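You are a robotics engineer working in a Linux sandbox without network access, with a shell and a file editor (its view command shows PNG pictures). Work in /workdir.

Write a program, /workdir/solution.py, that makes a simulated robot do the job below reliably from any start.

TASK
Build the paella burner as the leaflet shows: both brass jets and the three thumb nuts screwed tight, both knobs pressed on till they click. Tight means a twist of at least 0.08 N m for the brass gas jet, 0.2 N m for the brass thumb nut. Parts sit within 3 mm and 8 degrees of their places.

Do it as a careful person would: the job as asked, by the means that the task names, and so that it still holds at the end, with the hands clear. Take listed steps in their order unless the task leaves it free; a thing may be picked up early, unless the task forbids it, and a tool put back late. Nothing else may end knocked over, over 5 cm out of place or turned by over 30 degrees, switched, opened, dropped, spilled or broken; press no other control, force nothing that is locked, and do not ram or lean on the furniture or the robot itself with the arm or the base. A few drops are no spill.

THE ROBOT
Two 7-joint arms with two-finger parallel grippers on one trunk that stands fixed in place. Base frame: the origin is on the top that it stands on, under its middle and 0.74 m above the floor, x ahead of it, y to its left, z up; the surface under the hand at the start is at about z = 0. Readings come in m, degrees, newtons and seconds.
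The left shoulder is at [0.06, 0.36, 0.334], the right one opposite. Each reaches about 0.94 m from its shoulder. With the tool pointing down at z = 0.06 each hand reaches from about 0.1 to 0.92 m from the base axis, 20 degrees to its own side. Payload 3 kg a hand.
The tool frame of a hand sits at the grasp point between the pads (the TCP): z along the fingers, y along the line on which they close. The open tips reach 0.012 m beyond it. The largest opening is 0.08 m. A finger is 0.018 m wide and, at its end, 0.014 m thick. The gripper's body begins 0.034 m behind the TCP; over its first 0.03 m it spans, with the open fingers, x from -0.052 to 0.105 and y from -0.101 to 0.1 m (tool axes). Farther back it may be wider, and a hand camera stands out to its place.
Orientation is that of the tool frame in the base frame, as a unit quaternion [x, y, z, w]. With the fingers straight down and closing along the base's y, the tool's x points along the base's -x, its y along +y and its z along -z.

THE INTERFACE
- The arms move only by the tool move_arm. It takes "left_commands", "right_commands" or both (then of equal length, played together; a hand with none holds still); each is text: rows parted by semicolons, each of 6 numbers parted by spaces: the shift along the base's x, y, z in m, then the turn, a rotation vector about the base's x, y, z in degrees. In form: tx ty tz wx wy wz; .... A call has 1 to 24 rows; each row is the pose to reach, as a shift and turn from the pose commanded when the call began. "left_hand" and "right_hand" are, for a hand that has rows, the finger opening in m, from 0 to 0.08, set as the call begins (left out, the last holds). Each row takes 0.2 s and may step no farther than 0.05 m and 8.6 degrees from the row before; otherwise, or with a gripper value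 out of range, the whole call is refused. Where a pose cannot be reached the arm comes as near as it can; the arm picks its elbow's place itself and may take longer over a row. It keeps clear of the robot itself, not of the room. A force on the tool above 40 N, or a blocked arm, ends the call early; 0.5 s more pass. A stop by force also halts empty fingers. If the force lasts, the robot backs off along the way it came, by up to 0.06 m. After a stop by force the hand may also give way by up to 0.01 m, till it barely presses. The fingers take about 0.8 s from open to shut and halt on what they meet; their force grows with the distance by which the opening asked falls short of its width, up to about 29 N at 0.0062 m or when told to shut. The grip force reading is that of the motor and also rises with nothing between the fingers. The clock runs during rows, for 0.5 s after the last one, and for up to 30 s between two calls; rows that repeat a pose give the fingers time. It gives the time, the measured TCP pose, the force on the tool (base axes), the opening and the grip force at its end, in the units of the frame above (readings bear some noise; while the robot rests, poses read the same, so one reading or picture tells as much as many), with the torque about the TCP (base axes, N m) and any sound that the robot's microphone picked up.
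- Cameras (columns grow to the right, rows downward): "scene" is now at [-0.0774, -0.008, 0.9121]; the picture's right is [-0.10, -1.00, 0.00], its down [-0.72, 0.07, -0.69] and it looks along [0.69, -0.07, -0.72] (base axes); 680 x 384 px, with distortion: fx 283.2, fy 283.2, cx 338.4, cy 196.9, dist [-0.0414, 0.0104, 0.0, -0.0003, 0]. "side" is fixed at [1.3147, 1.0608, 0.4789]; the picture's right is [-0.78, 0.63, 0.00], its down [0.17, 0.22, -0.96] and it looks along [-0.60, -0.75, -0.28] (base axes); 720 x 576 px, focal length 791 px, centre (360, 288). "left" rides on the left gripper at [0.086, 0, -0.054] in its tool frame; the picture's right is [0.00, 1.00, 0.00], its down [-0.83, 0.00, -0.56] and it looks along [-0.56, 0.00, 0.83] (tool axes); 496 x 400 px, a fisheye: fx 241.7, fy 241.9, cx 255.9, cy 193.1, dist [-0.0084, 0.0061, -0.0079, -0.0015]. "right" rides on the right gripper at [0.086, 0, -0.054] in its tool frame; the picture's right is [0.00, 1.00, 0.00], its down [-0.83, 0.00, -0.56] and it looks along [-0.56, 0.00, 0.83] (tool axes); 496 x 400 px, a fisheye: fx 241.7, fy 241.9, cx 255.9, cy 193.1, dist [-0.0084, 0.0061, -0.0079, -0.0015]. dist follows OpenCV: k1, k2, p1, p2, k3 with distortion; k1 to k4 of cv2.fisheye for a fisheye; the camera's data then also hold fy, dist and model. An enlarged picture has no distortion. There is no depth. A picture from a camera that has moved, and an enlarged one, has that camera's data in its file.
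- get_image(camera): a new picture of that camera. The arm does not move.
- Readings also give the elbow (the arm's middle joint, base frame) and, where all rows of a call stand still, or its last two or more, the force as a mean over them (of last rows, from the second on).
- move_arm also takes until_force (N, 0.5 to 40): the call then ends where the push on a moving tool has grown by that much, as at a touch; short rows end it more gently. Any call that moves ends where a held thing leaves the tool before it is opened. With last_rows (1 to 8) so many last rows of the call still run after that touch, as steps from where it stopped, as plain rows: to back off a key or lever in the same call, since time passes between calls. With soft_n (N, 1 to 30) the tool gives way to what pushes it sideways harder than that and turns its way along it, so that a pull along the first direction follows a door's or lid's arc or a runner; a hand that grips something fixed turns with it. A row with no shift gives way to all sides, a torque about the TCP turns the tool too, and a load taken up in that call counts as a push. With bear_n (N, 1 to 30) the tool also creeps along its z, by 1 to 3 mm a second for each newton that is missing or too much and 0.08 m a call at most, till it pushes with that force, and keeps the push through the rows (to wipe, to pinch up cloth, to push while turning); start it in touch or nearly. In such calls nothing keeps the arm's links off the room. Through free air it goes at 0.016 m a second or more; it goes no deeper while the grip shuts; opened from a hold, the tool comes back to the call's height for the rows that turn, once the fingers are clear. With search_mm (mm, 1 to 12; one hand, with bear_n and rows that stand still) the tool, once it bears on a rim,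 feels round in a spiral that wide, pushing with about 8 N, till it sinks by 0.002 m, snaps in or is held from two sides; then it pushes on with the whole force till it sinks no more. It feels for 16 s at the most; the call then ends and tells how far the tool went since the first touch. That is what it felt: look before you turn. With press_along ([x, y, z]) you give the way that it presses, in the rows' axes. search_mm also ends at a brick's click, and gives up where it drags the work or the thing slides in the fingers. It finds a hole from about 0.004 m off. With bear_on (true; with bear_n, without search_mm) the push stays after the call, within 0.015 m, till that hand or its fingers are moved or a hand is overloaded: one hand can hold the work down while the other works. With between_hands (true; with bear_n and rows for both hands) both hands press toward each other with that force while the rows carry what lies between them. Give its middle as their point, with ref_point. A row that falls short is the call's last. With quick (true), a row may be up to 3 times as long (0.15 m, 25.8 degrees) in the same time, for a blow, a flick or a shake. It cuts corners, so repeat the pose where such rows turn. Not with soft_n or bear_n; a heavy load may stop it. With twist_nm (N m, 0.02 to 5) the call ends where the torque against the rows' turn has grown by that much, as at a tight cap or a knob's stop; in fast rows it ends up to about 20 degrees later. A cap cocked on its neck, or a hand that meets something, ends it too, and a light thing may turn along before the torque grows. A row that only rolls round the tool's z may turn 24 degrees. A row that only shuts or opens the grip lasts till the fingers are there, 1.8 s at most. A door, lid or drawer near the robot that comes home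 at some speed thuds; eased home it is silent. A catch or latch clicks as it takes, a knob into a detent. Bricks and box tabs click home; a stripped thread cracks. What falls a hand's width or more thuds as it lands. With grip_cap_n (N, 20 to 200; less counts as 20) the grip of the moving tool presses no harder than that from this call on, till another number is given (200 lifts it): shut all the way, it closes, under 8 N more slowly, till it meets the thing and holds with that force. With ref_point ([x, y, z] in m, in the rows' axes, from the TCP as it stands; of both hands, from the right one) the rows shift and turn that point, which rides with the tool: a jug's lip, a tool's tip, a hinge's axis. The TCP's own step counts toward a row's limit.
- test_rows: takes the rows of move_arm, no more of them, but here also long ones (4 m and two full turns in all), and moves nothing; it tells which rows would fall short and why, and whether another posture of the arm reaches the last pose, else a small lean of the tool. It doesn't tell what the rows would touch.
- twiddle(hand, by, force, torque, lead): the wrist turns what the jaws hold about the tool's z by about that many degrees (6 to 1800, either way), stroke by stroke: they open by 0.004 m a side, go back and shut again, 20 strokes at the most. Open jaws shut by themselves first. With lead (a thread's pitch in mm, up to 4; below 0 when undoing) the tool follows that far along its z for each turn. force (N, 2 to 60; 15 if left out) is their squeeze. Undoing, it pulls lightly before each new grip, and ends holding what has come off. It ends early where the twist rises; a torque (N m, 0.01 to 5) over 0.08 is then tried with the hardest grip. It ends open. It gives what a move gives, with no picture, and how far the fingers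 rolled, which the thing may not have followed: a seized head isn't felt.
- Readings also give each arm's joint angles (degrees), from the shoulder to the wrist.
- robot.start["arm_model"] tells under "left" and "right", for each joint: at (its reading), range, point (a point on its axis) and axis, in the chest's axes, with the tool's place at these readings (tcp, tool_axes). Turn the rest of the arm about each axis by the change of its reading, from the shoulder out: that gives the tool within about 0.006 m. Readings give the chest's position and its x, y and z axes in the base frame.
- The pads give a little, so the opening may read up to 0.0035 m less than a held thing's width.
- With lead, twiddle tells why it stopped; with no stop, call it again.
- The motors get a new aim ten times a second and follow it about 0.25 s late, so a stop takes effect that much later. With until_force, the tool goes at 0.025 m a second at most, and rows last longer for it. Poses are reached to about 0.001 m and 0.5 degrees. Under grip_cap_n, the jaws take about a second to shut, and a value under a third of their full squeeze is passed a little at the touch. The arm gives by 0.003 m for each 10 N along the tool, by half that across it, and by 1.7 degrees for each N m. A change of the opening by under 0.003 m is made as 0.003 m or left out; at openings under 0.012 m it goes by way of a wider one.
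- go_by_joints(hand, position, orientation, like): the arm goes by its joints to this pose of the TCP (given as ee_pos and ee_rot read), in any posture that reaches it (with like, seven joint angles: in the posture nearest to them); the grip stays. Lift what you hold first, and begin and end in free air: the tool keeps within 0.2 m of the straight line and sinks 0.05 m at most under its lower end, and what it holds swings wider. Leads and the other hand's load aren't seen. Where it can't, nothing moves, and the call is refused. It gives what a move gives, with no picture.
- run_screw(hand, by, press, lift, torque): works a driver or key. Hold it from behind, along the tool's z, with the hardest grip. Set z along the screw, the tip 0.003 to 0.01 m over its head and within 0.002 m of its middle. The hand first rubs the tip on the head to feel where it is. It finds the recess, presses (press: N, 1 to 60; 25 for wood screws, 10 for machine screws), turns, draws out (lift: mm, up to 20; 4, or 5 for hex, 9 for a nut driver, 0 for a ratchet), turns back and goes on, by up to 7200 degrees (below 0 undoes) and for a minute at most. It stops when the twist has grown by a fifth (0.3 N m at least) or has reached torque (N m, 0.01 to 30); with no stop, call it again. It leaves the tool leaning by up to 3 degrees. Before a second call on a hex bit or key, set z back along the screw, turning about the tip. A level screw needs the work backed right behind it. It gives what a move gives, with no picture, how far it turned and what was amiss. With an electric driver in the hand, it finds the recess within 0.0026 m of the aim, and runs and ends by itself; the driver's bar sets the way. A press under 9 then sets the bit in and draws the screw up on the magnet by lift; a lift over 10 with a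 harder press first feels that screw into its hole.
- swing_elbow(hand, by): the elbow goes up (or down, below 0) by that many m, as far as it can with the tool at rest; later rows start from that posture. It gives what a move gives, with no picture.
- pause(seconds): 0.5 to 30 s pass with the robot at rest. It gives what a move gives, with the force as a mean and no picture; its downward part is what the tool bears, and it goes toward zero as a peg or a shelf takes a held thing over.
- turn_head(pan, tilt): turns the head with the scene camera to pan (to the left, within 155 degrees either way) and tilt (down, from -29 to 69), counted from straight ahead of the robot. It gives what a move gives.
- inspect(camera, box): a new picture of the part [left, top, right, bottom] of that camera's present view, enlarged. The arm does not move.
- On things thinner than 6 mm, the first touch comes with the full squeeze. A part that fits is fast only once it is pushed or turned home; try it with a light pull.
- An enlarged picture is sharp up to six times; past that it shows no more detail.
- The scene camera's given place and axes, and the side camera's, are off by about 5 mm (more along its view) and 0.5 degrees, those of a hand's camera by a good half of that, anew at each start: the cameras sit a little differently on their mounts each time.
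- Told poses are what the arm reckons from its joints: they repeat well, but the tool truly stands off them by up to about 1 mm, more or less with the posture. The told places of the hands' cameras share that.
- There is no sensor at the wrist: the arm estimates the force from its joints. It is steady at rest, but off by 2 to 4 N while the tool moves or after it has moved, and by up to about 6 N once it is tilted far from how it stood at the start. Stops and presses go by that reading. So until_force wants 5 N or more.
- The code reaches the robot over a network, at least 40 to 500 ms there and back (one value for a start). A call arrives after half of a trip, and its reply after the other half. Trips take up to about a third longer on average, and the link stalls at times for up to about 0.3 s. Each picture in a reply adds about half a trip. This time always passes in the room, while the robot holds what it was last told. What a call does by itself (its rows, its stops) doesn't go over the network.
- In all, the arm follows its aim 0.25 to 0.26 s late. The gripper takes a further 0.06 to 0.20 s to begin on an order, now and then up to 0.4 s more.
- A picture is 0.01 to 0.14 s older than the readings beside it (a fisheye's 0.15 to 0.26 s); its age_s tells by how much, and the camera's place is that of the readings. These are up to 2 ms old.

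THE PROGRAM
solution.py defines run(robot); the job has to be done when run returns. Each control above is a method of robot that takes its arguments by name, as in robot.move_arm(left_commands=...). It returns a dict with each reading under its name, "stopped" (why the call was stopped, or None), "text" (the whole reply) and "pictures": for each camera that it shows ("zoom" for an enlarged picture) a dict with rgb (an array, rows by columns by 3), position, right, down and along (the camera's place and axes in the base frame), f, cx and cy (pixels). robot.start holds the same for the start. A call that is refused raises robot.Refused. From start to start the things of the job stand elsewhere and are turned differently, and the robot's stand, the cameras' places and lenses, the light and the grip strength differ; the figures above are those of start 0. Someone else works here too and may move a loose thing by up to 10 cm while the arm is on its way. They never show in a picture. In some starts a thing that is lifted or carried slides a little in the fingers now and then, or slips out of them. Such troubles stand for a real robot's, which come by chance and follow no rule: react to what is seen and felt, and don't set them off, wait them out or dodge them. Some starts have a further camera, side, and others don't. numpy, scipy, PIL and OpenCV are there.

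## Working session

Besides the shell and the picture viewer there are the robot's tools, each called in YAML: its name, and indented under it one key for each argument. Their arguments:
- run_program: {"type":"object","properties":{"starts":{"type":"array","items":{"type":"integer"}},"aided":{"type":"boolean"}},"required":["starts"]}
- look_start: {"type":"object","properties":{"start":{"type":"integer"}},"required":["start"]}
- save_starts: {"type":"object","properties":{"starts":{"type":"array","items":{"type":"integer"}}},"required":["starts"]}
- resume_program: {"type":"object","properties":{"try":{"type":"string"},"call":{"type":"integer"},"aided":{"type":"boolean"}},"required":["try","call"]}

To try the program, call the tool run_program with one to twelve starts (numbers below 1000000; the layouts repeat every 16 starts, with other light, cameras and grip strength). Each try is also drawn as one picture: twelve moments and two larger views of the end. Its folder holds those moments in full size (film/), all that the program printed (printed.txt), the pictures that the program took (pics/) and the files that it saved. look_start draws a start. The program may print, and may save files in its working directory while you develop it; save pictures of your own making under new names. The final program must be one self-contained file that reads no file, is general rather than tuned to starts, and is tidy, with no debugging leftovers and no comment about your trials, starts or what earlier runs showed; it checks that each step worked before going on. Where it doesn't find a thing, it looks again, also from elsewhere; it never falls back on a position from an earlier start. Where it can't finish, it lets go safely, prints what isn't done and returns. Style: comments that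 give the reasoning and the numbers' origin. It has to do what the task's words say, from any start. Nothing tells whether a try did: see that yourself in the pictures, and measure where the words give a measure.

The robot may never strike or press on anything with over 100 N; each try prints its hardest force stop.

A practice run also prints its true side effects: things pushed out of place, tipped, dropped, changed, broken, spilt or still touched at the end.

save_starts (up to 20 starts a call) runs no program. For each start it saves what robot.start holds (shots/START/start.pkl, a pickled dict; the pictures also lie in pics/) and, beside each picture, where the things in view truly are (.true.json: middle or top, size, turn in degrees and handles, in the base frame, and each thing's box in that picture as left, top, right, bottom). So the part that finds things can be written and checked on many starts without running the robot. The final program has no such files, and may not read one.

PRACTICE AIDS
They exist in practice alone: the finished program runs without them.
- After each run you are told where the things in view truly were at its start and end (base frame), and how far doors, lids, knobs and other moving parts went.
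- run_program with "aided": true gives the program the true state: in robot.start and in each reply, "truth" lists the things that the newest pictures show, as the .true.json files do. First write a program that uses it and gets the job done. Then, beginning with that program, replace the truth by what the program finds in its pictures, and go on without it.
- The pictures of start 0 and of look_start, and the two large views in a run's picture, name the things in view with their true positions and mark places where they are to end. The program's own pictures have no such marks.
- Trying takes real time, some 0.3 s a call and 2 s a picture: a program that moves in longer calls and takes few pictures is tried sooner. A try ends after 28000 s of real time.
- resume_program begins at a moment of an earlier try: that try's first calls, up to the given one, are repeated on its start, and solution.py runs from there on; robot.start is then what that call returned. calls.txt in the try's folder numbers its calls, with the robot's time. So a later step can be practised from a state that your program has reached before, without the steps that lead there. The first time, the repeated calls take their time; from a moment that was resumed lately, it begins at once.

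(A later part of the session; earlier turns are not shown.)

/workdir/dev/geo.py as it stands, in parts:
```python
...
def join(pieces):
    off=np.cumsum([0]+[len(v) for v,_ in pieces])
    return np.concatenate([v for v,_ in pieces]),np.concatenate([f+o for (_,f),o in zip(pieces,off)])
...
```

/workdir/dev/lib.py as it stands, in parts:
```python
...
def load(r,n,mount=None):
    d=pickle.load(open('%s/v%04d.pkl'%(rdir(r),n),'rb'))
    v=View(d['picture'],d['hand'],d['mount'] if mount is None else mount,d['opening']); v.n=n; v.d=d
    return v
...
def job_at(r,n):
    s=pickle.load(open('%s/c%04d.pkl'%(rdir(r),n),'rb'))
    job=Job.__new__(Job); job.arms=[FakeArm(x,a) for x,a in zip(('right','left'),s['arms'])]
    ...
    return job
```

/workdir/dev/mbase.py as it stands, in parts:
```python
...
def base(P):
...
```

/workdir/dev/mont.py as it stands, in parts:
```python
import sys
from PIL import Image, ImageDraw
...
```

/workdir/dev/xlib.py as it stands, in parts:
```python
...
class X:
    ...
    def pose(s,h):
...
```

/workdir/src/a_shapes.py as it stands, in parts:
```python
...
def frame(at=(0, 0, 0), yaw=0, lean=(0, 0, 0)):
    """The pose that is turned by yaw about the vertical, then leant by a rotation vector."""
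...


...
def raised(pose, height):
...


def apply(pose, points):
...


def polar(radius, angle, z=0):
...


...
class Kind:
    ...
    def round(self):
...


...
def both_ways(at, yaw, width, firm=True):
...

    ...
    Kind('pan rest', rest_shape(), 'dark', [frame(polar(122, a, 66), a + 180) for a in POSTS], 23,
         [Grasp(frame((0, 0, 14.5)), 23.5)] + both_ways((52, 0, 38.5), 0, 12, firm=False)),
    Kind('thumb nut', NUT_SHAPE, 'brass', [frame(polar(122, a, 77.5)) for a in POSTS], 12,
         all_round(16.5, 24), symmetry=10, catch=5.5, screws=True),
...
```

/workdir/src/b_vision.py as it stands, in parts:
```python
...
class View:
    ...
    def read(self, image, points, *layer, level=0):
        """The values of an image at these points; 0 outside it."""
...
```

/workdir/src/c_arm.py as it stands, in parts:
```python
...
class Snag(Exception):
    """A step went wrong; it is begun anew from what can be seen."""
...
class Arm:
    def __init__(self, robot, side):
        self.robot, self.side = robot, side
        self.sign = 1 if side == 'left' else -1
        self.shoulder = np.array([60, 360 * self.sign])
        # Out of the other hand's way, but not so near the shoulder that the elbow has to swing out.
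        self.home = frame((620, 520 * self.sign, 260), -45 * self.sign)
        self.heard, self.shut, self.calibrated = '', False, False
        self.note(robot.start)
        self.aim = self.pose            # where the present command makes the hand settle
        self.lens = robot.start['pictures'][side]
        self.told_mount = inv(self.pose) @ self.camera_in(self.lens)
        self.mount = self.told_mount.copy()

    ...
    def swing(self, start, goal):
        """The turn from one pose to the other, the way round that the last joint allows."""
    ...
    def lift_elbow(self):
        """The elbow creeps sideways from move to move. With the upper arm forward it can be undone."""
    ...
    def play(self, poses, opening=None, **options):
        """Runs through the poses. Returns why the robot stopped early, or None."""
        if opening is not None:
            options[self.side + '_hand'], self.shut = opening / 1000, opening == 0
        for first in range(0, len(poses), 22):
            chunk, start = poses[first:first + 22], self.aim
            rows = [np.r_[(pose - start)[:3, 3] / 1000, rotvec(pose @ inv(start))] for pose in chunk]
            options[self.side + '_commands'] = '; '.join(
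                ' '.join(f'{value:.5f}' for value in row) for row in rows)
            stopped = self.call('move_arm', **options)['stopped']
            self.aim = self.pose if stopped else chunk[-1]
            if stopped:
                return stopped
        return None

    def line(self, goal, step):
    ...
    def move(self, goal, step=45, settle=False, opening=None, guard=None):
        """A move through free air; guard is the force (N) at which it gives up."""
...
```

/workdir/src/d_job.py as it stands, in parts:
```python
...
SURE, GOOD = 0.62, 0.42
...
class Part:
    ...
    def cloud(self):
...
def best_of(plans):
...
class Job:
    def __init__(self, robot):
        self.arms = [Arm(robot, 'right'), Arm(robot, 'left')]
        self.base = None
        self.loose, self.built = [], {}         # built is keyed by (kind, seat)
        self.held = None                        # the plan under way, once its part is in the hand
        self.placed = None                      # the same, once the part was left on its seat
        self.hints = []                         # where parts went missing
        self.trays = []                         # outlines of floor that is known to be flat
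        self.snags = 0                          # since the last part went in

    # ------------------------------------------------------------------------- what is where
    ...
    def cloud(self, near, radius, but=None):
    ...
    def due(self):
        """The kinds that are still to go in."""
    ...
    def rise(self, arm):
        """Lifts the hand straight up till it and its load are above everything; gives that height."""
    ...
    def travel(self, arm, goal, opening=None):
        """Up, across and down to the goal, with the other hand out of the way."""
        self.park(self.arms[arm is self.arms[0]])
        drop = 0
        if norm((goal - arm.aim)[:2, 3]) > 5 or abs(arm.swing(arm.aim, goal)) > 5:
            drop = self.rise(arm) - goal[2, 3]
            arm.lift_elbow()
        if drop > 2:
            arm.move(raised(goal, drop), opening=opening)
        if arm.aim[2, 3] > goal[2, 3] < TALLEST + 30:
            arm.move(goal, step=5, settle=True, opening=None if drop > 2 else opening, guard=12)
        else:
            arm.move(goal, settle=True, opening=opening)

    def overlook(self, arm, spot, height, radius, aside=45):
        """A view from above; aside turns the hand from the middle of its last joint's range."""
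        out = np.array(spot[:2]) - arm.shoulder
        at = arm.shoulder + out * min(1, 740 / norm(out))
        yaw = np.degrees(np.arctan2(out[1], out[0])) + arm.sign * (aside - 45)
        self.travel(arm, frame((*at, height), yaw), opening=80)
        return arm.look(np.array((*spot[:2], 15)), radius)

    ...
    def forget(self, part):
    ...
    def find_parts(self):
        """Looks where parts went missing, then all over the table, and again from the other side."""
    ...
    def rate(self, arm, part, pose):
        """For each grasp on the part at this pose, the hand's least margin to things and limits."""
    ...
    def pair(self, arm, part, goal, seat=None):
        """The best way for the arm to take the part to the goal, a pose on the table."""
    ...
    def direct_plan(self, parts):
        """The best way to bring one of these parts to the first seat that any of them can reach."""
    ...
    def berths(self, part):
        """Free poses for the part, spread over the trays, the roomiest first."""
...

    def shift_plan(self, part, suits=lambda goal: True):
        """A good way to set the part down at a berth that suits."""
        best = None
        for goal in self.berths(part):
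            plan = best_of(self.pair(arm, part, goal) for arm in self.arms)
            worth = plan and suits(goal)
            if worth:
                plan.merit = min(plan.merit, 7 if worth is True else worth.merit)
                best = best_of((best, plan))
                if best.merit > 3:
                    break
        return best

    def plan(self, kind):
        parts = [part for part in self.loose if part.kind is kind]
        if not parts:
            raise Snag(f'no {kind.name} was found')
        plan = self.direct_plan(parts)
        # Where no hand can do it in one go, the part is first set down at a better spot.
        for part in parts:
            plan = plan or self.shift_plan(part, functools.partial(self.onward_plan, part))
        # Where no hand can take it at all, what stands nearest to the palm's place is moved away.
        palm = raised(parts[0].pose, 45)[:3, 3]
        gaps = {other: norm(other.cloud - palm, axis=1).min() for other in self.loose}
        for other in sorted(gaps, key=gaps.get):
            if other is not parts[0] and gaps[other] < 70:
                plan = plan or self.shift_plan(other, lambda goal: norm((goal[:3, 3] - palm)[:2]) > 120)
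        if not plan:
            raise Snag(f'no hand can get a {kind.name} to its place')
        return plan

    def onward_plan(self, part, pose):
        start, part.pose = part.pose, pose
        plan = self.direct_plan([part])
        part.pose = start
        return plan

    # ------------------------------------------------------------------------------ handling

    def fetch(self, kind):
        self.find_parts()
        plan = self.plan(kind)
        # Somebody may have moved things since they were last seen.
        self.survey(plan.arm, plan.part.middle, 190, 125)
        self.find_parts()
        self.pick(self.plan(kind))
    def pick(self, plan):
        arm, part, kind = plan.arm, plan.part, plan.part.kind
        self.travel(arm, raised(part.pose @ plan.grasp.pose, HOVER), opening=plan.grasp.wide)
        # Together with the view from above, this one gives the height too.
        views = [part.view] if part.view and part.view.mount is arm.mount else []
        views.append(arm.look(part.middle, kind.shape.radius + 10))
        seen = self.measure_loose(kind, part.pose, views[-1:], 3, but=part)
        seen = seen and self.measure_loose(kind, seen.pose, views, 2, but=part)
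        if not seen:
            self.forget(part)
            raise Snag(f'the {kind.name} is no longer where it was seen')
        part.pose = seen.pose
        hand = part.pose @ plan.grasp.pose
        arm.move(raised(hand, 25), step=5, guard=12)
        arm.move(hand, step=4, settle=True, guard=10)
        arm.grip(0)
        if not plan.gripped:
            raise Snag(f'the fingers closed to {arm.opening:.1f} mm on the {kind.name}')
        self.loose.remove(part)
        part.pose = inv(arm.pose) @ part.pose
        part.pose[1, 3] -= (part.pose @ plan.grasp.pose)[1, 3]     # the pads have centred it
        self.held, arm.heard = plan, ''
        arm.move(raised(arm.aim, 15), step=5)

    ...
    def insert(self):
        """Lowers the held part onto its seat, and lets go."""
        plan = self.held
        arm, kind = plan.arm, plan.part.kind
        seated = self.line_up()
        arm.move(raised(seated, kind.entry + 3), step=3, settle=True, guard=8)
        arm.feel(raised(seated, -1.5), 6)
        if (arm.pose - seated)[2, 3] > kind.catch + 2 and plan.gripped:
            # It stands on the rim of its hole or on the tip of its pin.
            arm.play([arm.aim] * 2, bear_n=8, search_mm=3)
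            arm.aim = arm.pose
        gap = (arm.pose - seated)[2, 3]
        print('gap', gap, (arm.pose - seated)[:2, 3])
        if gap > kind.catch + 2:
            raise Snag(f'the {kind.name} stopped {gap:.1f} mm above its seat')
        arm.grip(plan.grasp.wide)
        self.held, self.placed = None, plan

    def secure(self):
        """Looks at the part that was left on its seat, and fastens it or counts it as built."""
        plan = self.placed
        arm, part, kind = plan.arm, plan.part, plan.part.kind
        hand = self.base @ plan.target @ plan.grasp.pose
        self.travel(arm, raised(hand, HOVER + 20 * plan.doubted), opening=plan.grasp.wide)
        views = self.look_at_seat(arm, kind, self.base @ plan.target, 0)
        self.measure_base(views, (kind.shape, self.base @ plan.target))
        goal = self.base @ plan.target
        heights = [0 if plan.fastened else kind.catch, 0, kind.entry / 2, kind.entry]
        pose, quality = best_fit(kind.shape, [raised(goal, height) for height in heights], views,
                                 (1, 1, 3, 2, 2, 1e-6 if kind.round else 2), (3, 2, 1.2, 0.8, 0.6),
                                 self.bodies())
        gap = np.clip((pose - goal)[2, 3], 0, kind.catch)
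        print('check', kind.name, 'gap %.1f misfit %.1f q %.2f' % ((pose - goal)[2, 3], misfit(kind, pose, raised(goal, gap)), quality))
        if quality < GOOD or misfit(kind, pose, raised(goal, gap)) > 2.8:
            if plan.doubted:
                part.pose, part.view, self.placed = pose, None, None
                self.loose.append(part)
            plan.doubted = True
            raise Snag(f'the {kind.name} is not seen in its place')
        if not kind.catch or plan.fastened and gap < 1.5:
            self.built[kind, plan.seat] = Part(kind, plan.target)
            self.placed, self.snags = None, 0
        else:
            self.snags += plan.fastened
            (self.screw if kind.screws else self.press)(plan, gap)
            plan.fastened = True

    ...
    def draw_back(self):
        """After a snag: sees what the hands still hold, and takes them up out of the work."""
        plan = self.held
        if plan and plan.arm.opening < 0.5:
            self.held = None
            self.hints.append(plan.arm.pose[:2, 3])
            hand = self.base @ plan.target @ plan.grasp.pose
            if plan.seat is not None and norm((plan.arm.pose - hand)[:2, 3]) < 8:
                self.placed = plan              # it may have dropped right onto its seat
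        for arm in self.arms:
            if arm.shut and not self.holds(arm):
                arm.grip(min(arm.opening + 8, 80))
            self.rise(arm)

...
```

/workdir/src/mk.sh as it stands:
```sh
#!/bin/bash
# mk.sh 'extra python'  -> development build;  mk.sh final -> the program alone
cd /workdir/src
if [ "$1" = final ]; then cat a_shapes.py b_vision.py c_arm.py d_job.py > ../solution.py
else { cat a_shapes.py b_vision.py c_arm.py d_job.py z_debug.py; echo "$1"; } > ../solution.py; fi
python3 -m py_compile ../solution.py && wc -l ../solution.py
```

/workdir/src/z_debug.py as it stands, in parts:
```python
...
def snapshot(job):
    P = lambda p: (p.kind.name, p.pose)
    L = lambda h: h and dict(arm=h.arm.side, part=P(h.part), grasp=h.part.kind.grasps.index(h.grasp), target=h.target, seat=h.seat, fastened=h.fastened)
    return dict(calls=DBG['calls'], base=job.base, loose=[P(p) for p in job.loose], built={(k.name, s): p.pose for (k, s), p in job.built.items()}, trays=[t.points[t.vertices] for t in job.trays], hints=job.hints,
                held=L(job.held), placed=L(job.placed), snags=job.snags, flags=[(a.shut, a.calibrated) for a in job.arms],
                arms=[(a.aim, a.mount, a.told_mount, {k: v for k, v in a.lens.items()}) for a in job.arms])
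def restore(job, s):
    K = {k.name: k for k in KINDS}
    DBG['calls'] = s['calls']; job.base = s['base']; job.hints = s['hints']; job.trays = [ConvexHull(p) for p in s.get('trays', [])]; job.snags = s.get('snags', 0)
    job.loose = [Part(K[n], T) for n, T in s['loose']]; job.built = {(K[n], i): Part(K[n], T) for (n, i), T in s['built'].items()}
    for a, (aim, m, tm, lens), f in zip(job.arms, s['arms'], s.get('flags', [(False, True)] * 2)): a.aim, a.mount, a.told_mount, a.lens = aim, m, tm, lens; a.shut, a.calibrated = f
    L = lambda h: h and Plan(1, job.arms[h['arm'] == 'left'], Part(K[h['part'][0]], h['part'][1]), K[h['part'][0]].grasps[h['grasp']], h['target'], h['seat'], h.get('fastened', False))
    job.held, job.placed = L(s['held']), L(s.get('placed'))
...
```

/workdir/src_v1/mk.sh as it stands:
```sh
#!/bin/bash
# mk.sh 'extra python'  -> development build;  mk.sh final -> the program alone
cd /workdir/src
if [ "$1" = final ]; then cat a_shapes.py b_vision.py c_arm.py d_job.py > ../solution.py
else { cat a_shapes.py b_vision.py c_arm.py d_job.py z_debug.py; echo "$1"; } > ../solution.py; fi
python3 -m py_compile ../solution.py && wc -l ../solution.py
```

```bash
cd /workdir/src; python3 - <<'E'
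def sub(f,a,b,n=1):
    s=open(f).read(); assert s.count(a)>=1,(f,a); open(f,'w').write(s.replace(a,b))
s=open('d_job.py').read()
a=s.index("        drop = 0\n"); b=s.index("    def overlook")
s=s[:a]+'''        if norm((goal - arm.aim)[:2, 3]) > 5 or abs(arm.swing(arm.aim, goal)) > 5:
            drop = self.rise(arm) - goal[2, 3]
            arm.lift_elbow()
            if drop < 2:
                arm.move(goal, settle=True, opening=opening)
                return
            arm.move(raised(goal, drop), opening=opening)
        if goal[2, 3] < arm.aim[2, 3]:
            arm.move(goal, step=5, settle=True, opening=opening, guard=12)
        else:
            arm.move(goal, step=15, settle=True, opening=opening)

'''+s[b:]
open('d_job.py','w').write(s)
sub('c_arm.py',"self.heard, self.shut, self.calibrated = '', False, False","self.heard, self.asked, self.calibrated = '', None, False")
sub('c_arm.py',"""        if opening is not None:
            options[self.side + '_hand'], self.shut = opening / 1000, opening == 0
""","""        if opening not in (None, self.asked):
            options[self.side + '_hand'], self.asked = opening / 1000, opening
""")
sub('c_arm.py',"""            self.aim = self.pose if stopped else chunk[-1]
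            if stopped:
                return stopped
""","""            self.aim = self.pose if stopped else chunk[-1]
            if stopped:
                self.asked = self.asked and None            # a stop may have halted the fingers
                return stopped
""")
sub('d_job.py',"if arm.shut and not","if arm.asked == 0 and not")
sub('z_debug.py',"(a.shut, a.calibrated)","(a.asked, a.calibrated)")
sub('z_debug.py',"a.shut, a.calibrated = f","a.asked, a.calibrated = f")
sub('z_debug.py',"[(False, True)]","[(None, True)]")
sub('d_job.py',"""                part.pose, part.view, self.placed = pose, None, None
                self.loose.append(part)
""","""                self.placed = None
                self.hints.append(pose[:2, 3])
                if quality > GOOD:
                    self.loose.append(Part(kind, pose))
""")
sub('d_job.py',"        arm, part, kind = plan.arm, plan.part, plan.part.kind\n        hand = self.base @ plan.target @ plan.grasp.pose\n","        arm, kind = plan.arm, plan.part.kind\n        hand = self.base @ plan.target @ plan.grasp.pose\n")
sub('d_job.py',"""        if not plan:
            raise Snag(f'no hand can get""","""        if not plan:
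            for part in parts:
                self.forget(part)
            raise Snag(f'no hand can get""")
E
cat > ../dev/t16.py <<'E'
exec(open('/workdir/dev/lib.py').read())
# dry run of the planner on the saved layouts, with parts shoved about
def truth(s):
    out={}
    for f in glob.glob('/workdir/shots/%d/pics/*.true.json'%s):
        d=json.load(open(f)); d=d if isinstance(d,list) else d.get('things',d)
        for t in d: out.setdefault(t['name'],[]).append((np.array(t['centre'])*1000,t['yaw']))
    return out
t1=truth(1)
def anchor(t,name,key): return min(t[name],key=key)
P=float(sys.argv[1])
for s in map(int,sys.argv[2:]):
    rng=np.random.default_rng(s)
    t=truth(s%16); job=job_at('011',26)
    c,y=t['paella burner base'][0]; job.base=frame((*(c[:2]-polar(27,y-90)[:2]),0),y-90)
    dr=t['large burner ring'][0][0]-t1['large burner ring'][0][0]
    dl=anchor(t,'wind guard',lambda e:e[0][0])[0]-anchor(t1,'wind guard',lambda e:e[0][0])[0]
    for p in job.loose:
        p.pose=frame((*(dl if p.pose[1,3]>0 else dr)[:2],0))@p.pose
    job.find_parts()
    line=[]; t0=time.time(); n=0
    try:
        while job.due and n<60:
            kind=job.due[0]; p=job.plan(kind); n+=1
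            if rng.random()<P:
                part=p.part; around=cKDTree(job.cloud(part.middle,400,part)[:,:2])
                for _ in range(200):
                    m=frame(part.middle); T=frame(polar(rng.uniform(40,100),rng.uniform(0,360)))@m@frame(yaw=rng.uniform(-25,25))@inv(m)@part.pose
                    pts=apply(T,part.kind.shape.cloud)[:,:2]
                    if around.query(pts)[0].min()>6 and any((pts@h.equations[:,:2].T+h.equations[:,2]).max()<18 for h in job.trays):
                        part.pose=T; line.append('*'); p=job.plan(kind); break
            line.append('%s%s:%s%.1f'%(p.part.kind.name.split()[-1][:4],'>' if p.seat is None else p.seat,p.arm.side[0].upper(),p.merit))
            if p.seat is None: p.part.pose=job.base@p.target
            else: job.loose.remove(p.part); job.built[kind,p.seat]=Part(kind,p.target)
    except Snag as e: line.append('!!!! '+str(e))
    print(s,'%.0fs'%(time.time()-t0),' '.join(line),flush=True)
E
cd ../dev; (OMP_NUM_THREADS=1 python3 t16.py 0 0 2 4 6 8 10 12 14 > a.txt 2>&1 &  OMP_NUM_THREADS=1 python3 t16.py 0 1 3 5 7 9 11 13 15 > b.txt 2>&1; wait); cat a.txt b.txt
```

```text
0 4s jet0:R5.0 jet1:R1.1 coll0:R8.7 coll1:R8.7 ring0:R5.2 ring0:R6.1 rest0:L6.1 rest1:L4.9 rest>:L2.9 rest2:R8.6 nut0:L8.6 nut1:L8.3 nut2:L7.2 guar0:L8.4 guar1:L8.4 guar2:L8.5 knob0:L8.8 knob1:L8.8
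2 3s jet0:R5.0 jet1:R1.1 coll0:R8.7 coll1:R8.7 ring0:R5.2 ring0:R6.1 rest0:L5.1 rest1:L4.9 rest>:L2.9 rest2:L7.5 nut0:L8.6 nut1:L8.3 nut2:L7.2 guar0:L8.4 guar1:L8.4 guar2:L8.5 knob0:L8.8 knob1:L8.8
4 4s jet0:R7.0 jet1:R1.1 coll0:R8.7 coll1:R8.7 ring0:R5.2 ring0:R6.0 rest0:L8.0 rest1:L5.0 rest>:L2.9 rest2:L8.2 nut0:L8.7 nut1:L8.3 nut2:L7.3 guar0:L8.0 guar1:L8.4 guar2:L8.6 knob0:L3.8 knob1:L8.8
6 4s jet0:R8.4 jet1:R1.1 coll0:R8.7 coll1:R8.7 ring0:R5.2 ring0:R6.0 rest0:L8.0 rest1:L5.0 rest>:L2.9 rest2:L8.2 nut0:L8.7 nut1:L8.3 nut2:L7.2 guar0:L8.4 guar1:L8.4 guar2:L8.6 knob0:L1.6 knob1:L8.8
8 4s jet0:R8.4 jet1:R1.1 coll0:R8.7 coll1:R8.7 ring0:R5.2 ring0:R6.0 rest0:L7.1 rest1:L5.0 rest>:L2.9 rest2:L8.2 nut0:L7.7 nut1:L8.3 nut2:L7.3 guar0:L8.0 guar1:L8.4 guar2:L8.6 knob1:L8.8 knob>:L7.7 knob0:R7.7
10 4s jet0:R7.1 jet1:R1.1 coll0:R8.7 coll1:R8.7 ring0:R5.2 ring0:R6.0 rest0:L8.0 rest1:L5.0 rest>:L2.9 rest2:L8.2 nut0:L8.7 nut1:L8.3 nut2:L7.3 guar0:L8.0 guar1:L8.4 guar2:L8.6 knob1:L8.8 knob>:L7.7 knob0:R7.7
12 5s jet0:R8.4 jet1:R1.1 coll0:R8.7 coll1:R8.7 ring0:R5.2 ring0:R6.0 rest0:L1.2 rest1:L5.0 rest>:L2.9 rest2:L8.2 nut0:R7.3 nut1:L8.4 nut2:L7.3 guar0:L7.3 guar1:L8.4 guar2:L8.6 knob1:L7.5 knob>:L3.9 knob0:R3.9
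14 4s jet0:R8.4 jet1:R1.1 coll0:R8.7 coll1:R8.7 ring0:R5.2 ring0:R6.0 rest0:L8.0 rest1:L5.0 rest>:L2.9 rest2:L8.2 nut0:L8.7 nut1:L8.3 nut2:L7.2 guar0:L8.1 guar1:L8.4 guar2:L8.6 knob0:L4.9 knob1:L8.8
1 4s jet0:R6.9 jet1:R1.1 coll0:R8.7 coll1:R8.7 ring0:R5.2 ring0:R6.0 rest0:L8.0 rest1:L5.0 rest>:L2.9 rest2:L8.2 nut0:L8.7 nut1:L8.3 nut2:L7.3 guar0:L8.0 guar1:L8.4 guar2:L8.6 knob0:L5.8 knob1:L8.8
3 4s jet0:R8.1 jet1:R1.1 coll0:R8.7 coll1:R8.7 ring0:R5.2 ring0:R6.0 rest0:L8.0 rest1:L5.0 rest>:L2.9 rest2:L8.2 nut0:L8.7 nut1:L8.3 nut2:L7.3 guar0:L8.0 guar1:L8.4 guar2:L8.6 knob1:L8.8 knob>:L7.7 knob0:R7.7
5 4s jet0:R8.4 jet1:R1.1 coll0:R8.7 coll1:R8.7 ring0:R5.2 ring0:R6.0 rest0:L8.0 rest1:L5.0 rest>:L2.9 rest2:L8.2 nut0:L8.7 nut1:L8.3 nut2:L7.2 guar0:L8.4 guar1:L8.4 guar2:L8.6 knob0:L1.6 knob1:L8.8
7 3s jet0:R5.0 jet1:R1.1 coll0:R8.7 coll1:R8.7 ring0:R5.2 ring0:R6.1 rest0:L7.1 rest1:L4.9 rest>:L2.0 rest2:R2.0 nut0:L8.6 nut1:L8.3 nut2:L7.2 guar0:L8.4 guar1:L8.4 guar2:L8.5 knob0:L8.8 knob1:L8.8
9 4s jet0:R8.4 jet1:R1.1 coll0:R8.7 coll1:R8.7 ring0:R5.2 ring0:R6.0 rest0:L8.0 rest1:L4.9 rest>:L2.9 rest2:L8.2 nut0:L8.7 nut1:L8.3 nut2:L7.2 guar0:L8.4 guar1:L8.4 guar2:L8.6 knob0:L1.1 knob1:L8.8
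11 4s jet0:R6.9 jet1:R1.1 coll0:R8.7 coll1:R8.7 ring0:R5.2 ring0:R6.0 rest0:L8.0 rest1:L5.0 rest>:L2.9 rest2:L8.2 nut0:L8.7 nut1:L8.3 nut2:L7.3 guar0:L8.0 guar1:L8.4 guar2:L8.6 knob0:L5.8 knob1:L8.8
13 3s jet0:R5.0 jet1:R1.1 coll0:R8.7 coll1:R8.7 ring0:R5.2 ring0:R6.1 rest0:L5.8 rest1:L4.9 rest>:L2.9 rest2:L4.6 nut0:L8.6 nut1:L8.3 nut2:L7.2 guar0:L8.4 guar1:L8.4 guar2:L8.5 knob0:L8.8 knob1:L8.8
15 4s jet0:R7.7 jet1:R1.1 coll0:R8.7 coll1:R8.7 ring0:R5.2 ring0:R6.0 rest0:L8.0 rest1:L4.9 rest>:L2.9 rest2:L8.1 nut0:L8.7 nut1:L8.3 nut2:L7.2 guar0:L8.4 guar1:L8.4 guar2:L8.6 knob1:L8.8 knob>:L7.7 knob0:R7.7
```

```bash
cd /workdir/dev; (OMP_NUM_THREADS=1 python3 t16.py 0.5 $(seq 16 2 62) > a.txt 2>&1 &  OMP_NUM_THREADS=1 python3 t16.py 0.5 $(seq 17 2 63) > b.txt 2>&1; wait); cat a.txt b.txt | grep -c . ; cat a.txt b.txt | grep -E '!!!|Error|guar>|ring>|coll>|jet>' | sed 's/:[LR][0-9.]*//g' | cut -c1-260
```

```text
22
AttributeError: 'numpy.bool' object has no attribute 'merit'
AttributeError: 'numpy.bool' object has no attribute 'merit'
```

```bash
cd /workdir/src; python3 - <<'E'
def sub(f,a,b,n=1):
    s=open(f).read(); assert s.count(a)>=1,(f,a); open(f,'w').write(s.replace(a,b))
s=open('d_job.py').read()
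a=s.index("    def shift_plan"); b=s.index("    def plan(self")
s=s[:a]+'''    def shift_plan(self, part, worth=lambda goal: 7):
        """A good way to set the part down at a berth; worth gives a berth's own merit."""
        best = None
        for goal in self.berths(part):
            plan = best_of(self.pair(arm, part, goal) for arm in self.arms)
            if plan:
                plan.merit = min(plan.merit, worth(goal))
                best = best_of((best, plan)) if plan.merit > 0 else best
            if best and best.merit > 2.5:
                break
        return best

    def onward_merit(self, part, pose):
        start, part.pose = part.pose, pose
        plan = self.direct_plan([part])
        part.pose = start
        return plan.merit if plan else 0

'''+s[b:]
a=s.index("    def onward_plan"); b=s.index("    # ------------------------------------------------------------------------------ handling")
s=s[:a]+s[b:]
s=s.replace("self.onward_plan","self.onward_merit").replace("lambda goal: norm((goal[:3, 3] - palm)[:2]) > 120","lambda goal: norm((goal[:3, 3] - palm)[:2]) - 120")
open('d_job.py','w').write(s)
sub('c_arm.py',"""                self.asked = self.asked and None            # a stop may have halted the fingers
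""","""                self.asked = None if self.asked else self.asked     # it may have halted the fingers
""")
E
cd /workdir/dev; (OMP_NUM_THREADS=1 python3 t16.py 0.5 $(seq 16 2 62) > a.txt 2>&1 &  OMP_NUM_THREADS=1 python3 t16.py 0.5 $(seq 17 2 63) > b.txt 2>&1; wait); cat a.txt b.txt | grep -c . ; cat a.txt b.txt | grep -E '!!!|Error|guar>|ring>|coll>|jet>' | sed 's/:[LR][0-9.]*//g' | cut -c1-260
```

```text
48
16 13s jet0 * jet1 * coll0 coll1 ring0 ring0 * rest0 * guar> !!!! no hand can get a pan rest to its place
18 9s * jet0 jet1 coll0 coll1 ring0 * ring0 rest0 * rest> rest1 guar> rest2 nut0 * nut1 guar> * guar> nut2 * guar0 guar1 * guar2 * knob0 knob1
22 11s * jet0 * jet1 * coll0 coll1 ring0 ring0 rest0 rest1 * rest> * rest2 * nut0 * nut1 * guar> * nut2 * guar0 * guar1 guar2 knob0 * knob1
24 10s * jet0 * jet1 * coll0 coll1 ring0 ring0 * rest0 rest> rest1 * rest2 * nut0 nut1 * guar> * guar> nut2 * guar0 * guar1 * guar2 * knob1 knob> knob0
26 9s * jet0 jet1 * coll0 coll1 ring0 ring0 rest0 rest1 * guar> rest> * rest> * rest2 nut0 nut1 nut2 * guar0 guar1 * guar2 * knob1 * knob> knob0
28 20s jet0 jet1 coll0 * coll1 ring0 ring0 * rest0 * rest> * rest2 * rest> * rest> rest1 * nut0 guar> nut1 guar> * guar> nut2 guar0 guar1 guar2 * knob1 * knob> * knob0
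30 7s * jet0 * jet1 coll0 coll1 ring0 * ring0 rest0 rest1 rest> * guar> * rest2 nut0 * nut1 * nut2 * guar0 * guar1 guar2 knob0 * knob1
32 7s * jet0 jet1 * coll0 coll1 ring0 * ring0 * rest0 rest> rest1 guar> rest> rest2 nut0 nut1 nut2 guar0 * guar1 * guar2 knob0 * knob1
34 8s * jet0 jet1 coll0 coll1 ring0 * ring0 rest0 rest1 * rest> * rest2 * nut0 * guar> * nut1 * guar> guar> * nut2 * guar0 * guar1 guar2 knob0 * knob1
36 10s * jet0 jet1 * coll0 coll1 ring0 ring0 * rest0 * rest1 * rest> rest2 * nut0 nut1 guar> guar> nut2 guar0 guar1 guar2 knob0 knob1
38 15s * jet0 jet1 coll0 coll1 ring0 * ring0 rest0 * rest> * rest> * rest> rest1 * guar> * rest2 nut0 * nut1 nut2 guar0 * guar1 * guar2 knob0 * knob1
40 5s jet0 jet1 coll0 * coll1 ring0 * ring0 rest0 rest1 rest> * rest2 nut0 * nut1 guar> nut2 * guar0 guar1 * guar2 * knob0 knob1
42 8s jet0 * jet1 coll0 coll1 ring0 * ring0 rest0 * rest> rest1 guar> * rest2 * nut0 nut1 nut2 * guar0 guar1 * guar2 knob1 knob> knob0
44 17s * jet0 * jet1 * coll0 coll1 ring0 * ring0 * rest0 * rest> * rest2 * rest> rest1 * nut0 * guar> nut1 guar> * nut2 guar0 guar1 * guar2 knob1 knob> * knob0
46 11s jet0 * jet1 * coll0 * coll1 ring0 ring0 rest0 * rest> * rest> rest1 guar> * rest> rest2 * nut0 nut1 * nut2 guar0 guar1 * guar2 * knob0 knob1
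50 5s jet0 jet1 coll0 coll1 ring0 * ring0 * rest0 !!!! no hand can get a pan rest to its place
52 5s jet0 jet1 coll0 * coll1 ring0 ring0 rest0 rest1 * rest2 nut0 nut1 * guar> nut2 * guar0 * guar1 guar2 knob0 knob1
54 17s * jet0 * jet1 coll0 coll1 ring0 * ring0 * rest0 * rest> rest1 * rest> rest2 * nut0 * guar> * guar> nut1 * guar> * nut2 guar0 * guar1 * guar2 * knob0 * knob1
56 12s jet0 * jet1 coll0 * coll1 ring0 ring0 rest0 * rest> rest1 rest> rest2 * nut0 * guar> * guar> nut1 * guar> * nut2 guar0 guar1 guar2 knob1 knob> * knob> * knob0
58 13s * jet0 jet1 * coll0 * coll1 ring0 ring0 * rest0 * guar> !!!! no hand can get a pan rest to its place
60 10s * jet0 * jet1 coll0 coll1 ring0 ring0 rest0 * rest> rest1 * rest> rest2 * nut0 nut1 guar> guar> * nut2 * guar0 guar1 guar2 knob1 knob> * knob0
62 9s jet0 jet1 coll0 * coll1 ring0 ring0 * rest0 rest1 rest> rest2 * nut0 nut1 * guar> * guar> * nut2 guar0 guar1 * guar2 knob0 knob1
17 15s jet0 * jet1 coll0 * coll1 ring0 * ring0 * rest0 * rest1 * rest> rest2 * nut0 * nut1 * guar> * guar> nut2 * guar0 * guar1 guar2 * knob0 knob1
19 10s * jet0 jet1 * coll0 coll1 ring0 * ring0 * rest0 * guar> !!!! no hand can get a pan rest to its place
23 11s jet0 jet1 * coll0 * coll1 ring0 * ring0 rest0 * rest> * rest1 * rest> * rest2 nut0 * nut1 * guar> guar> * nut2 guar0 guar1 guar2 knob0 knob1
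27 8s jet0 * jet1 * coll0 * coll1 ring0 * ring0 rest0 rest1 rest> rest2 * nut0 * guar> * nut1 * guar> * nut2 * guar0 guar1 guar2 * knob0 knob1
29 5s * jet0 * jet1 * coll0 coll1 ring0 ring0 rest0 * rest> rest1 rest> * rest2 * nut0 nut1 guar> * nut2 guar0 * guar1 guar2 knob0 knob1
31 13s jet0 * jet1 coll0 coll1 ring0 ring0 * rest0 rest> * rest> rest1 * guar> rest> * rest2 * nut0 nut1 * nut2 * guar0 guar1 * guar2 * knob1 * knob> * knob0
33 18s * jet0 jet1 * coll0 * coll1 ring0 * ring0 * rest0 * rest> rest1 * guar> rest> * rest2 nut0 * nut1 * guar> guar> * nut2 guar0 * guar1 guar2 * knob0 * knob1
37 8s jet0 jet1 * coll0 * coll1 ring0 * ring0 * rest0 * rest1 rest> rest2 nut0 nut1 * guar> nut2 guar0 guar1 * guar2 knob0 knob1
41 13s jet0 jet1 * coll0 * coll1 ring0 ring0 rest0 * rest> * rest> rest1 * guar> rest> rest2 nut0 nut1 * nut2 guar0 guar1 guar2 * knob0 knob1
43 7s jet0 * jet1 * coll0 coll1 ring0 ring0 * rest0 guar> !!!! no hand can get a pan rest to its place
45 5s jet0 jet1 coll0 coll1 ring0 ring0 rest0 rest1 * rest2 * nut0 * nut1 guar> * guar> nut2 guar0 guar1 * guar2 * knob0 * knob1
47 12s jet0 jet1 * coll0 coll1 ring0 ring0 * rest0 rest> rest1 * rest> rest2 nut0 * nut1 * guar> nut2 guar0 guar1 guar2 knob1 knob> knob0
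49 7s * jet0 jet1 coll0 * coll1 ring0 * ring0 rest0 * rest> rest1 rest> * rest2 * nut0 * nut1 guar> guar> nut2 * guar0 * guar1 guar2 * knob0 knob1
53 10s * jet0 * jet1 coll0 coll1 ring0 * ring0 * rest0 guar> rest1 * rest> * rest> * rest2 nut0 nut1 * nut2 * guar0 * guar1 * guar2 knob0 knob1
57 7s jet0 * jet1 * coll0 * coll1 ring0 ring0 rest0 * rest> rest1 rest> rest2 * nut0 * nut1 guar> guar> * nut2 guar0 * guar1 guar2 * knob0 knob1
59 5s jet0 jet1 * coll0 * coll1 ring0 * ring0 rest0 rest1 rest> * rest2 * nut0 * nut1 guar> nut2 guar0 * guar1 * guar2 * knob0 knob1
61 6s * jet0 * jet1 * coll0 coll1 ring0 ring0 rest0 rest1 * rest> rest2 * nut0 * nut1 guar> * nut2 * guar0 * guar1 * guar2 knob0 * knob1
```

```bash
cd /workdir/dev; python3 - <<'E'
s=open('t16.py').read()
s=s.replace("    except Snag as e: line.append('!!!! '+str(e))","""    except Snag as e:
        line.append('!!!! '+str(e)); job.loose=keep
        im=Image.new('RGB',(1000,500),'white'); d=ImageDraw.Draw(im)
        for x,y,z in job.cloud(job.base[:2,3],900): d.point((500-y,780-x),fill=(int(z*2.5),0,0))
        for h in job.trays: d.polygon([(500-y,780-x) for x,y in h.points[h.vertices]],outline='blue')
        for a in job.arms: d.ellipse((500-a.shoulder[1]-785,720-785,500-a.shoulder[1]+785,720+785),outline='green')
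        d.text((5,5),str(s),fill='black'); im.save('f%d.png'%s)
        for q in job.loose:
            if q.kind is kind: print(q.middle,[job.rate(a,q,q.pose).round(1) for a in job.arms], len(list(job.berths(q))))
""").replace("kind=job.due[0]; p=","keep=list(job.loose); kind=job.due[0]; p=")
open('t16.py','w').write(s)
E
python3 t16.py 0.5 50 16 19 43 | cut -c1-200; python3 mont.py 2 0.9 f50.png f16.png f19.png f43.png
```

```text
[622.89 251.85  21.5 ] [array([-24.1,  -8.6,  -8.6]), array([-1., -1., -1.])] 102
[596.9  275.75  21.61] [array([-23.1, -16. ,  -9.8]), array([-1., -1., -1.])] 103
50 6s jet0:R5.0 jet1:R1.1 coll0:R8.7 coll1:R8.7 ring0:R5.2 * ring0:R6.1 * rest0:L4.8 !!!! no hand can get a pan rest to its place
[547.64 279.26  21.5 ] [array([-17.1, -14.3,  -1.4]), array([-1., -1., -1.])] 87
[574.9  287.75  21.61] [array([-21.8, -14.2,  -8.1]), array([-1., -1., -1.])] 89
16 12s jet0:R5.0 * jet1:R1.0 * coll0:R8.7 coll1:R8.7 ring0:R5.2 ring0:R6.1 * rest0:L4.8 * guar>:L5.1 !!!! no hand can get a pan rest to its place
[562.59 168.5   21.5 ] [array([-13.6, -10.3,  -1. ]), array([-1. , -1. , -7.6])] 88
[596.9  175.75  21.61] [array([-18.3, -18.9,  -0.7]), array([-1. , -0.7, -0.7])] 91
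19 10s * jet0:R8.1 jet1:R1.1 * coll0:R8.7 coll1:R8.7 ring0:R5.2 * ring0:R6.0 * rest0:L4.9 * guar>:R6.4 !!!! no hand can get a pan rest to its place
[549.97 188.89  21.5 ] [array([-18.8, -15.8,  -1. ]), array([-1. , -1. , -2.6])] 88
[578.9  180.75  21.61] [array([-17.1, -19.8,  -1. ]), array([-1., -1., -1.])] 92
43 9s jet0:R6.9 * jet1:R1.1 * coll0:R8.7 coll1:R8.7 ring0:R5.2 ring0:R6.0 * rest0:L4.9 guar>:R7.5 !!!! no hand can get a pan rest to its place
```

View /workdir/dev/m.png

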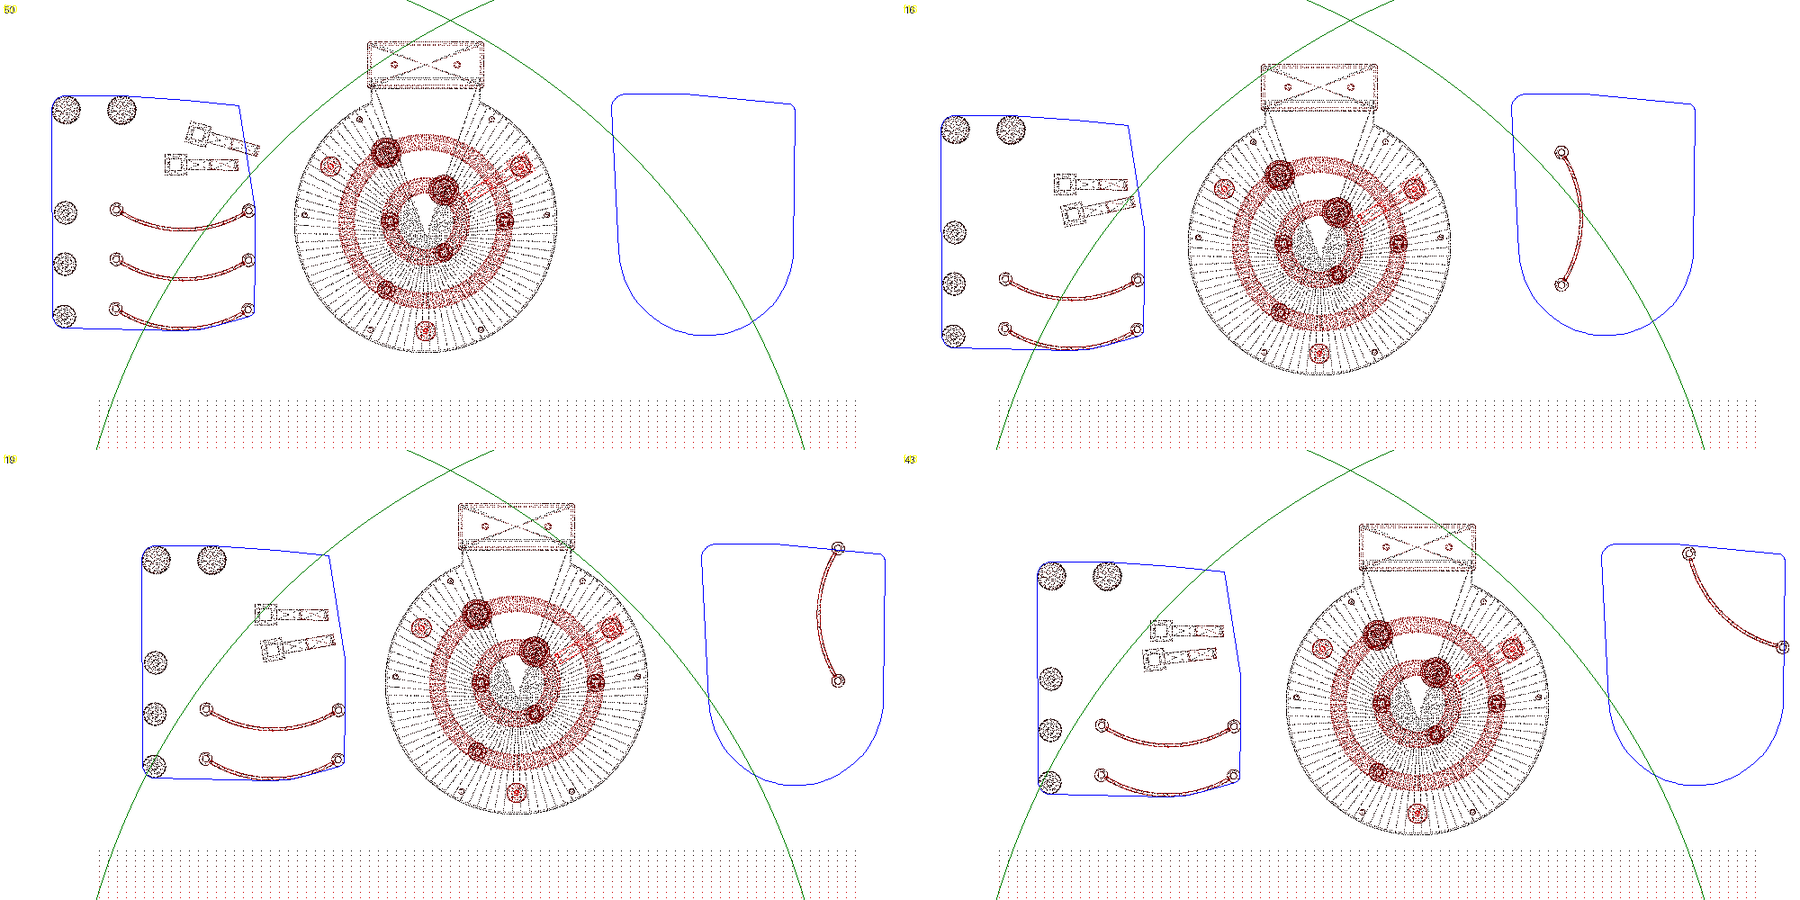

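```bash
cd /workdir/src; python3 - <<'E'
def sub(f,a,b,n=1):
    s=open(f).read(); assert s.count(a)>=1,(f,a); open(f,'w').write(s.replace(a,b))
sub('a_shapes.py',"""both_ways((52, 0, 38.5), 0, 12, firm=False)),""","""both_ways((52, 0, 38.5), 0, 12, firm=False)
         + both_ways((54.6, 0, 38.5), 90, 30, firm=False)),""")
E
cd ../dev; python3 t16.py 0.5 50 16 19 43 58 | sed 's/:[LR][0-9.]*//g' | cut -c1-250; cd ../src; ./mk.sh ""
```

```text
50 11s jet0 jet1 coll0 coll1 ring0 * ring0 * rest0 * rest> rest1 rest> * rest2 nut0 * nut1 * guar> * guar> nut2 guar0 guar1 guar2 * knob0 * knob1
16 11s jet0 * jet1 * coll0 coll1 ring0 ring0 * rest0 * rest> rest1 * guar> * rest> * rest> rest2 nut0 * nut1 * nut2 guar0 * guar1 * guar2 knob0 knob1
19 9s * jet0 jet1 * coll0 coll1 ring0 * ring0 * rest0 * rest> rest1 rest> * rest2 nut0 * nut1 * nut2 guar0 * guar1 guar2 knob1 * knob> knob0
43 8s jet0 * jet1 * coll0 coll1 ring0 ring0 * rest0 rest> * rest> rest1 rest> rest2 * nut0 nut1 * guar> * nut2 guar0 * guar1 guar2 knob0 knob1
58 13s * jet0 jet1 * coll0 * coll1 ring0 ring0 * rest0 * rest> * rest1 * rest> * rest2 nut0 nut1 guar> * nut2 guar0 * guar1 * guar2 * knob1 knob> knob0
1444 ../solution.py
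```

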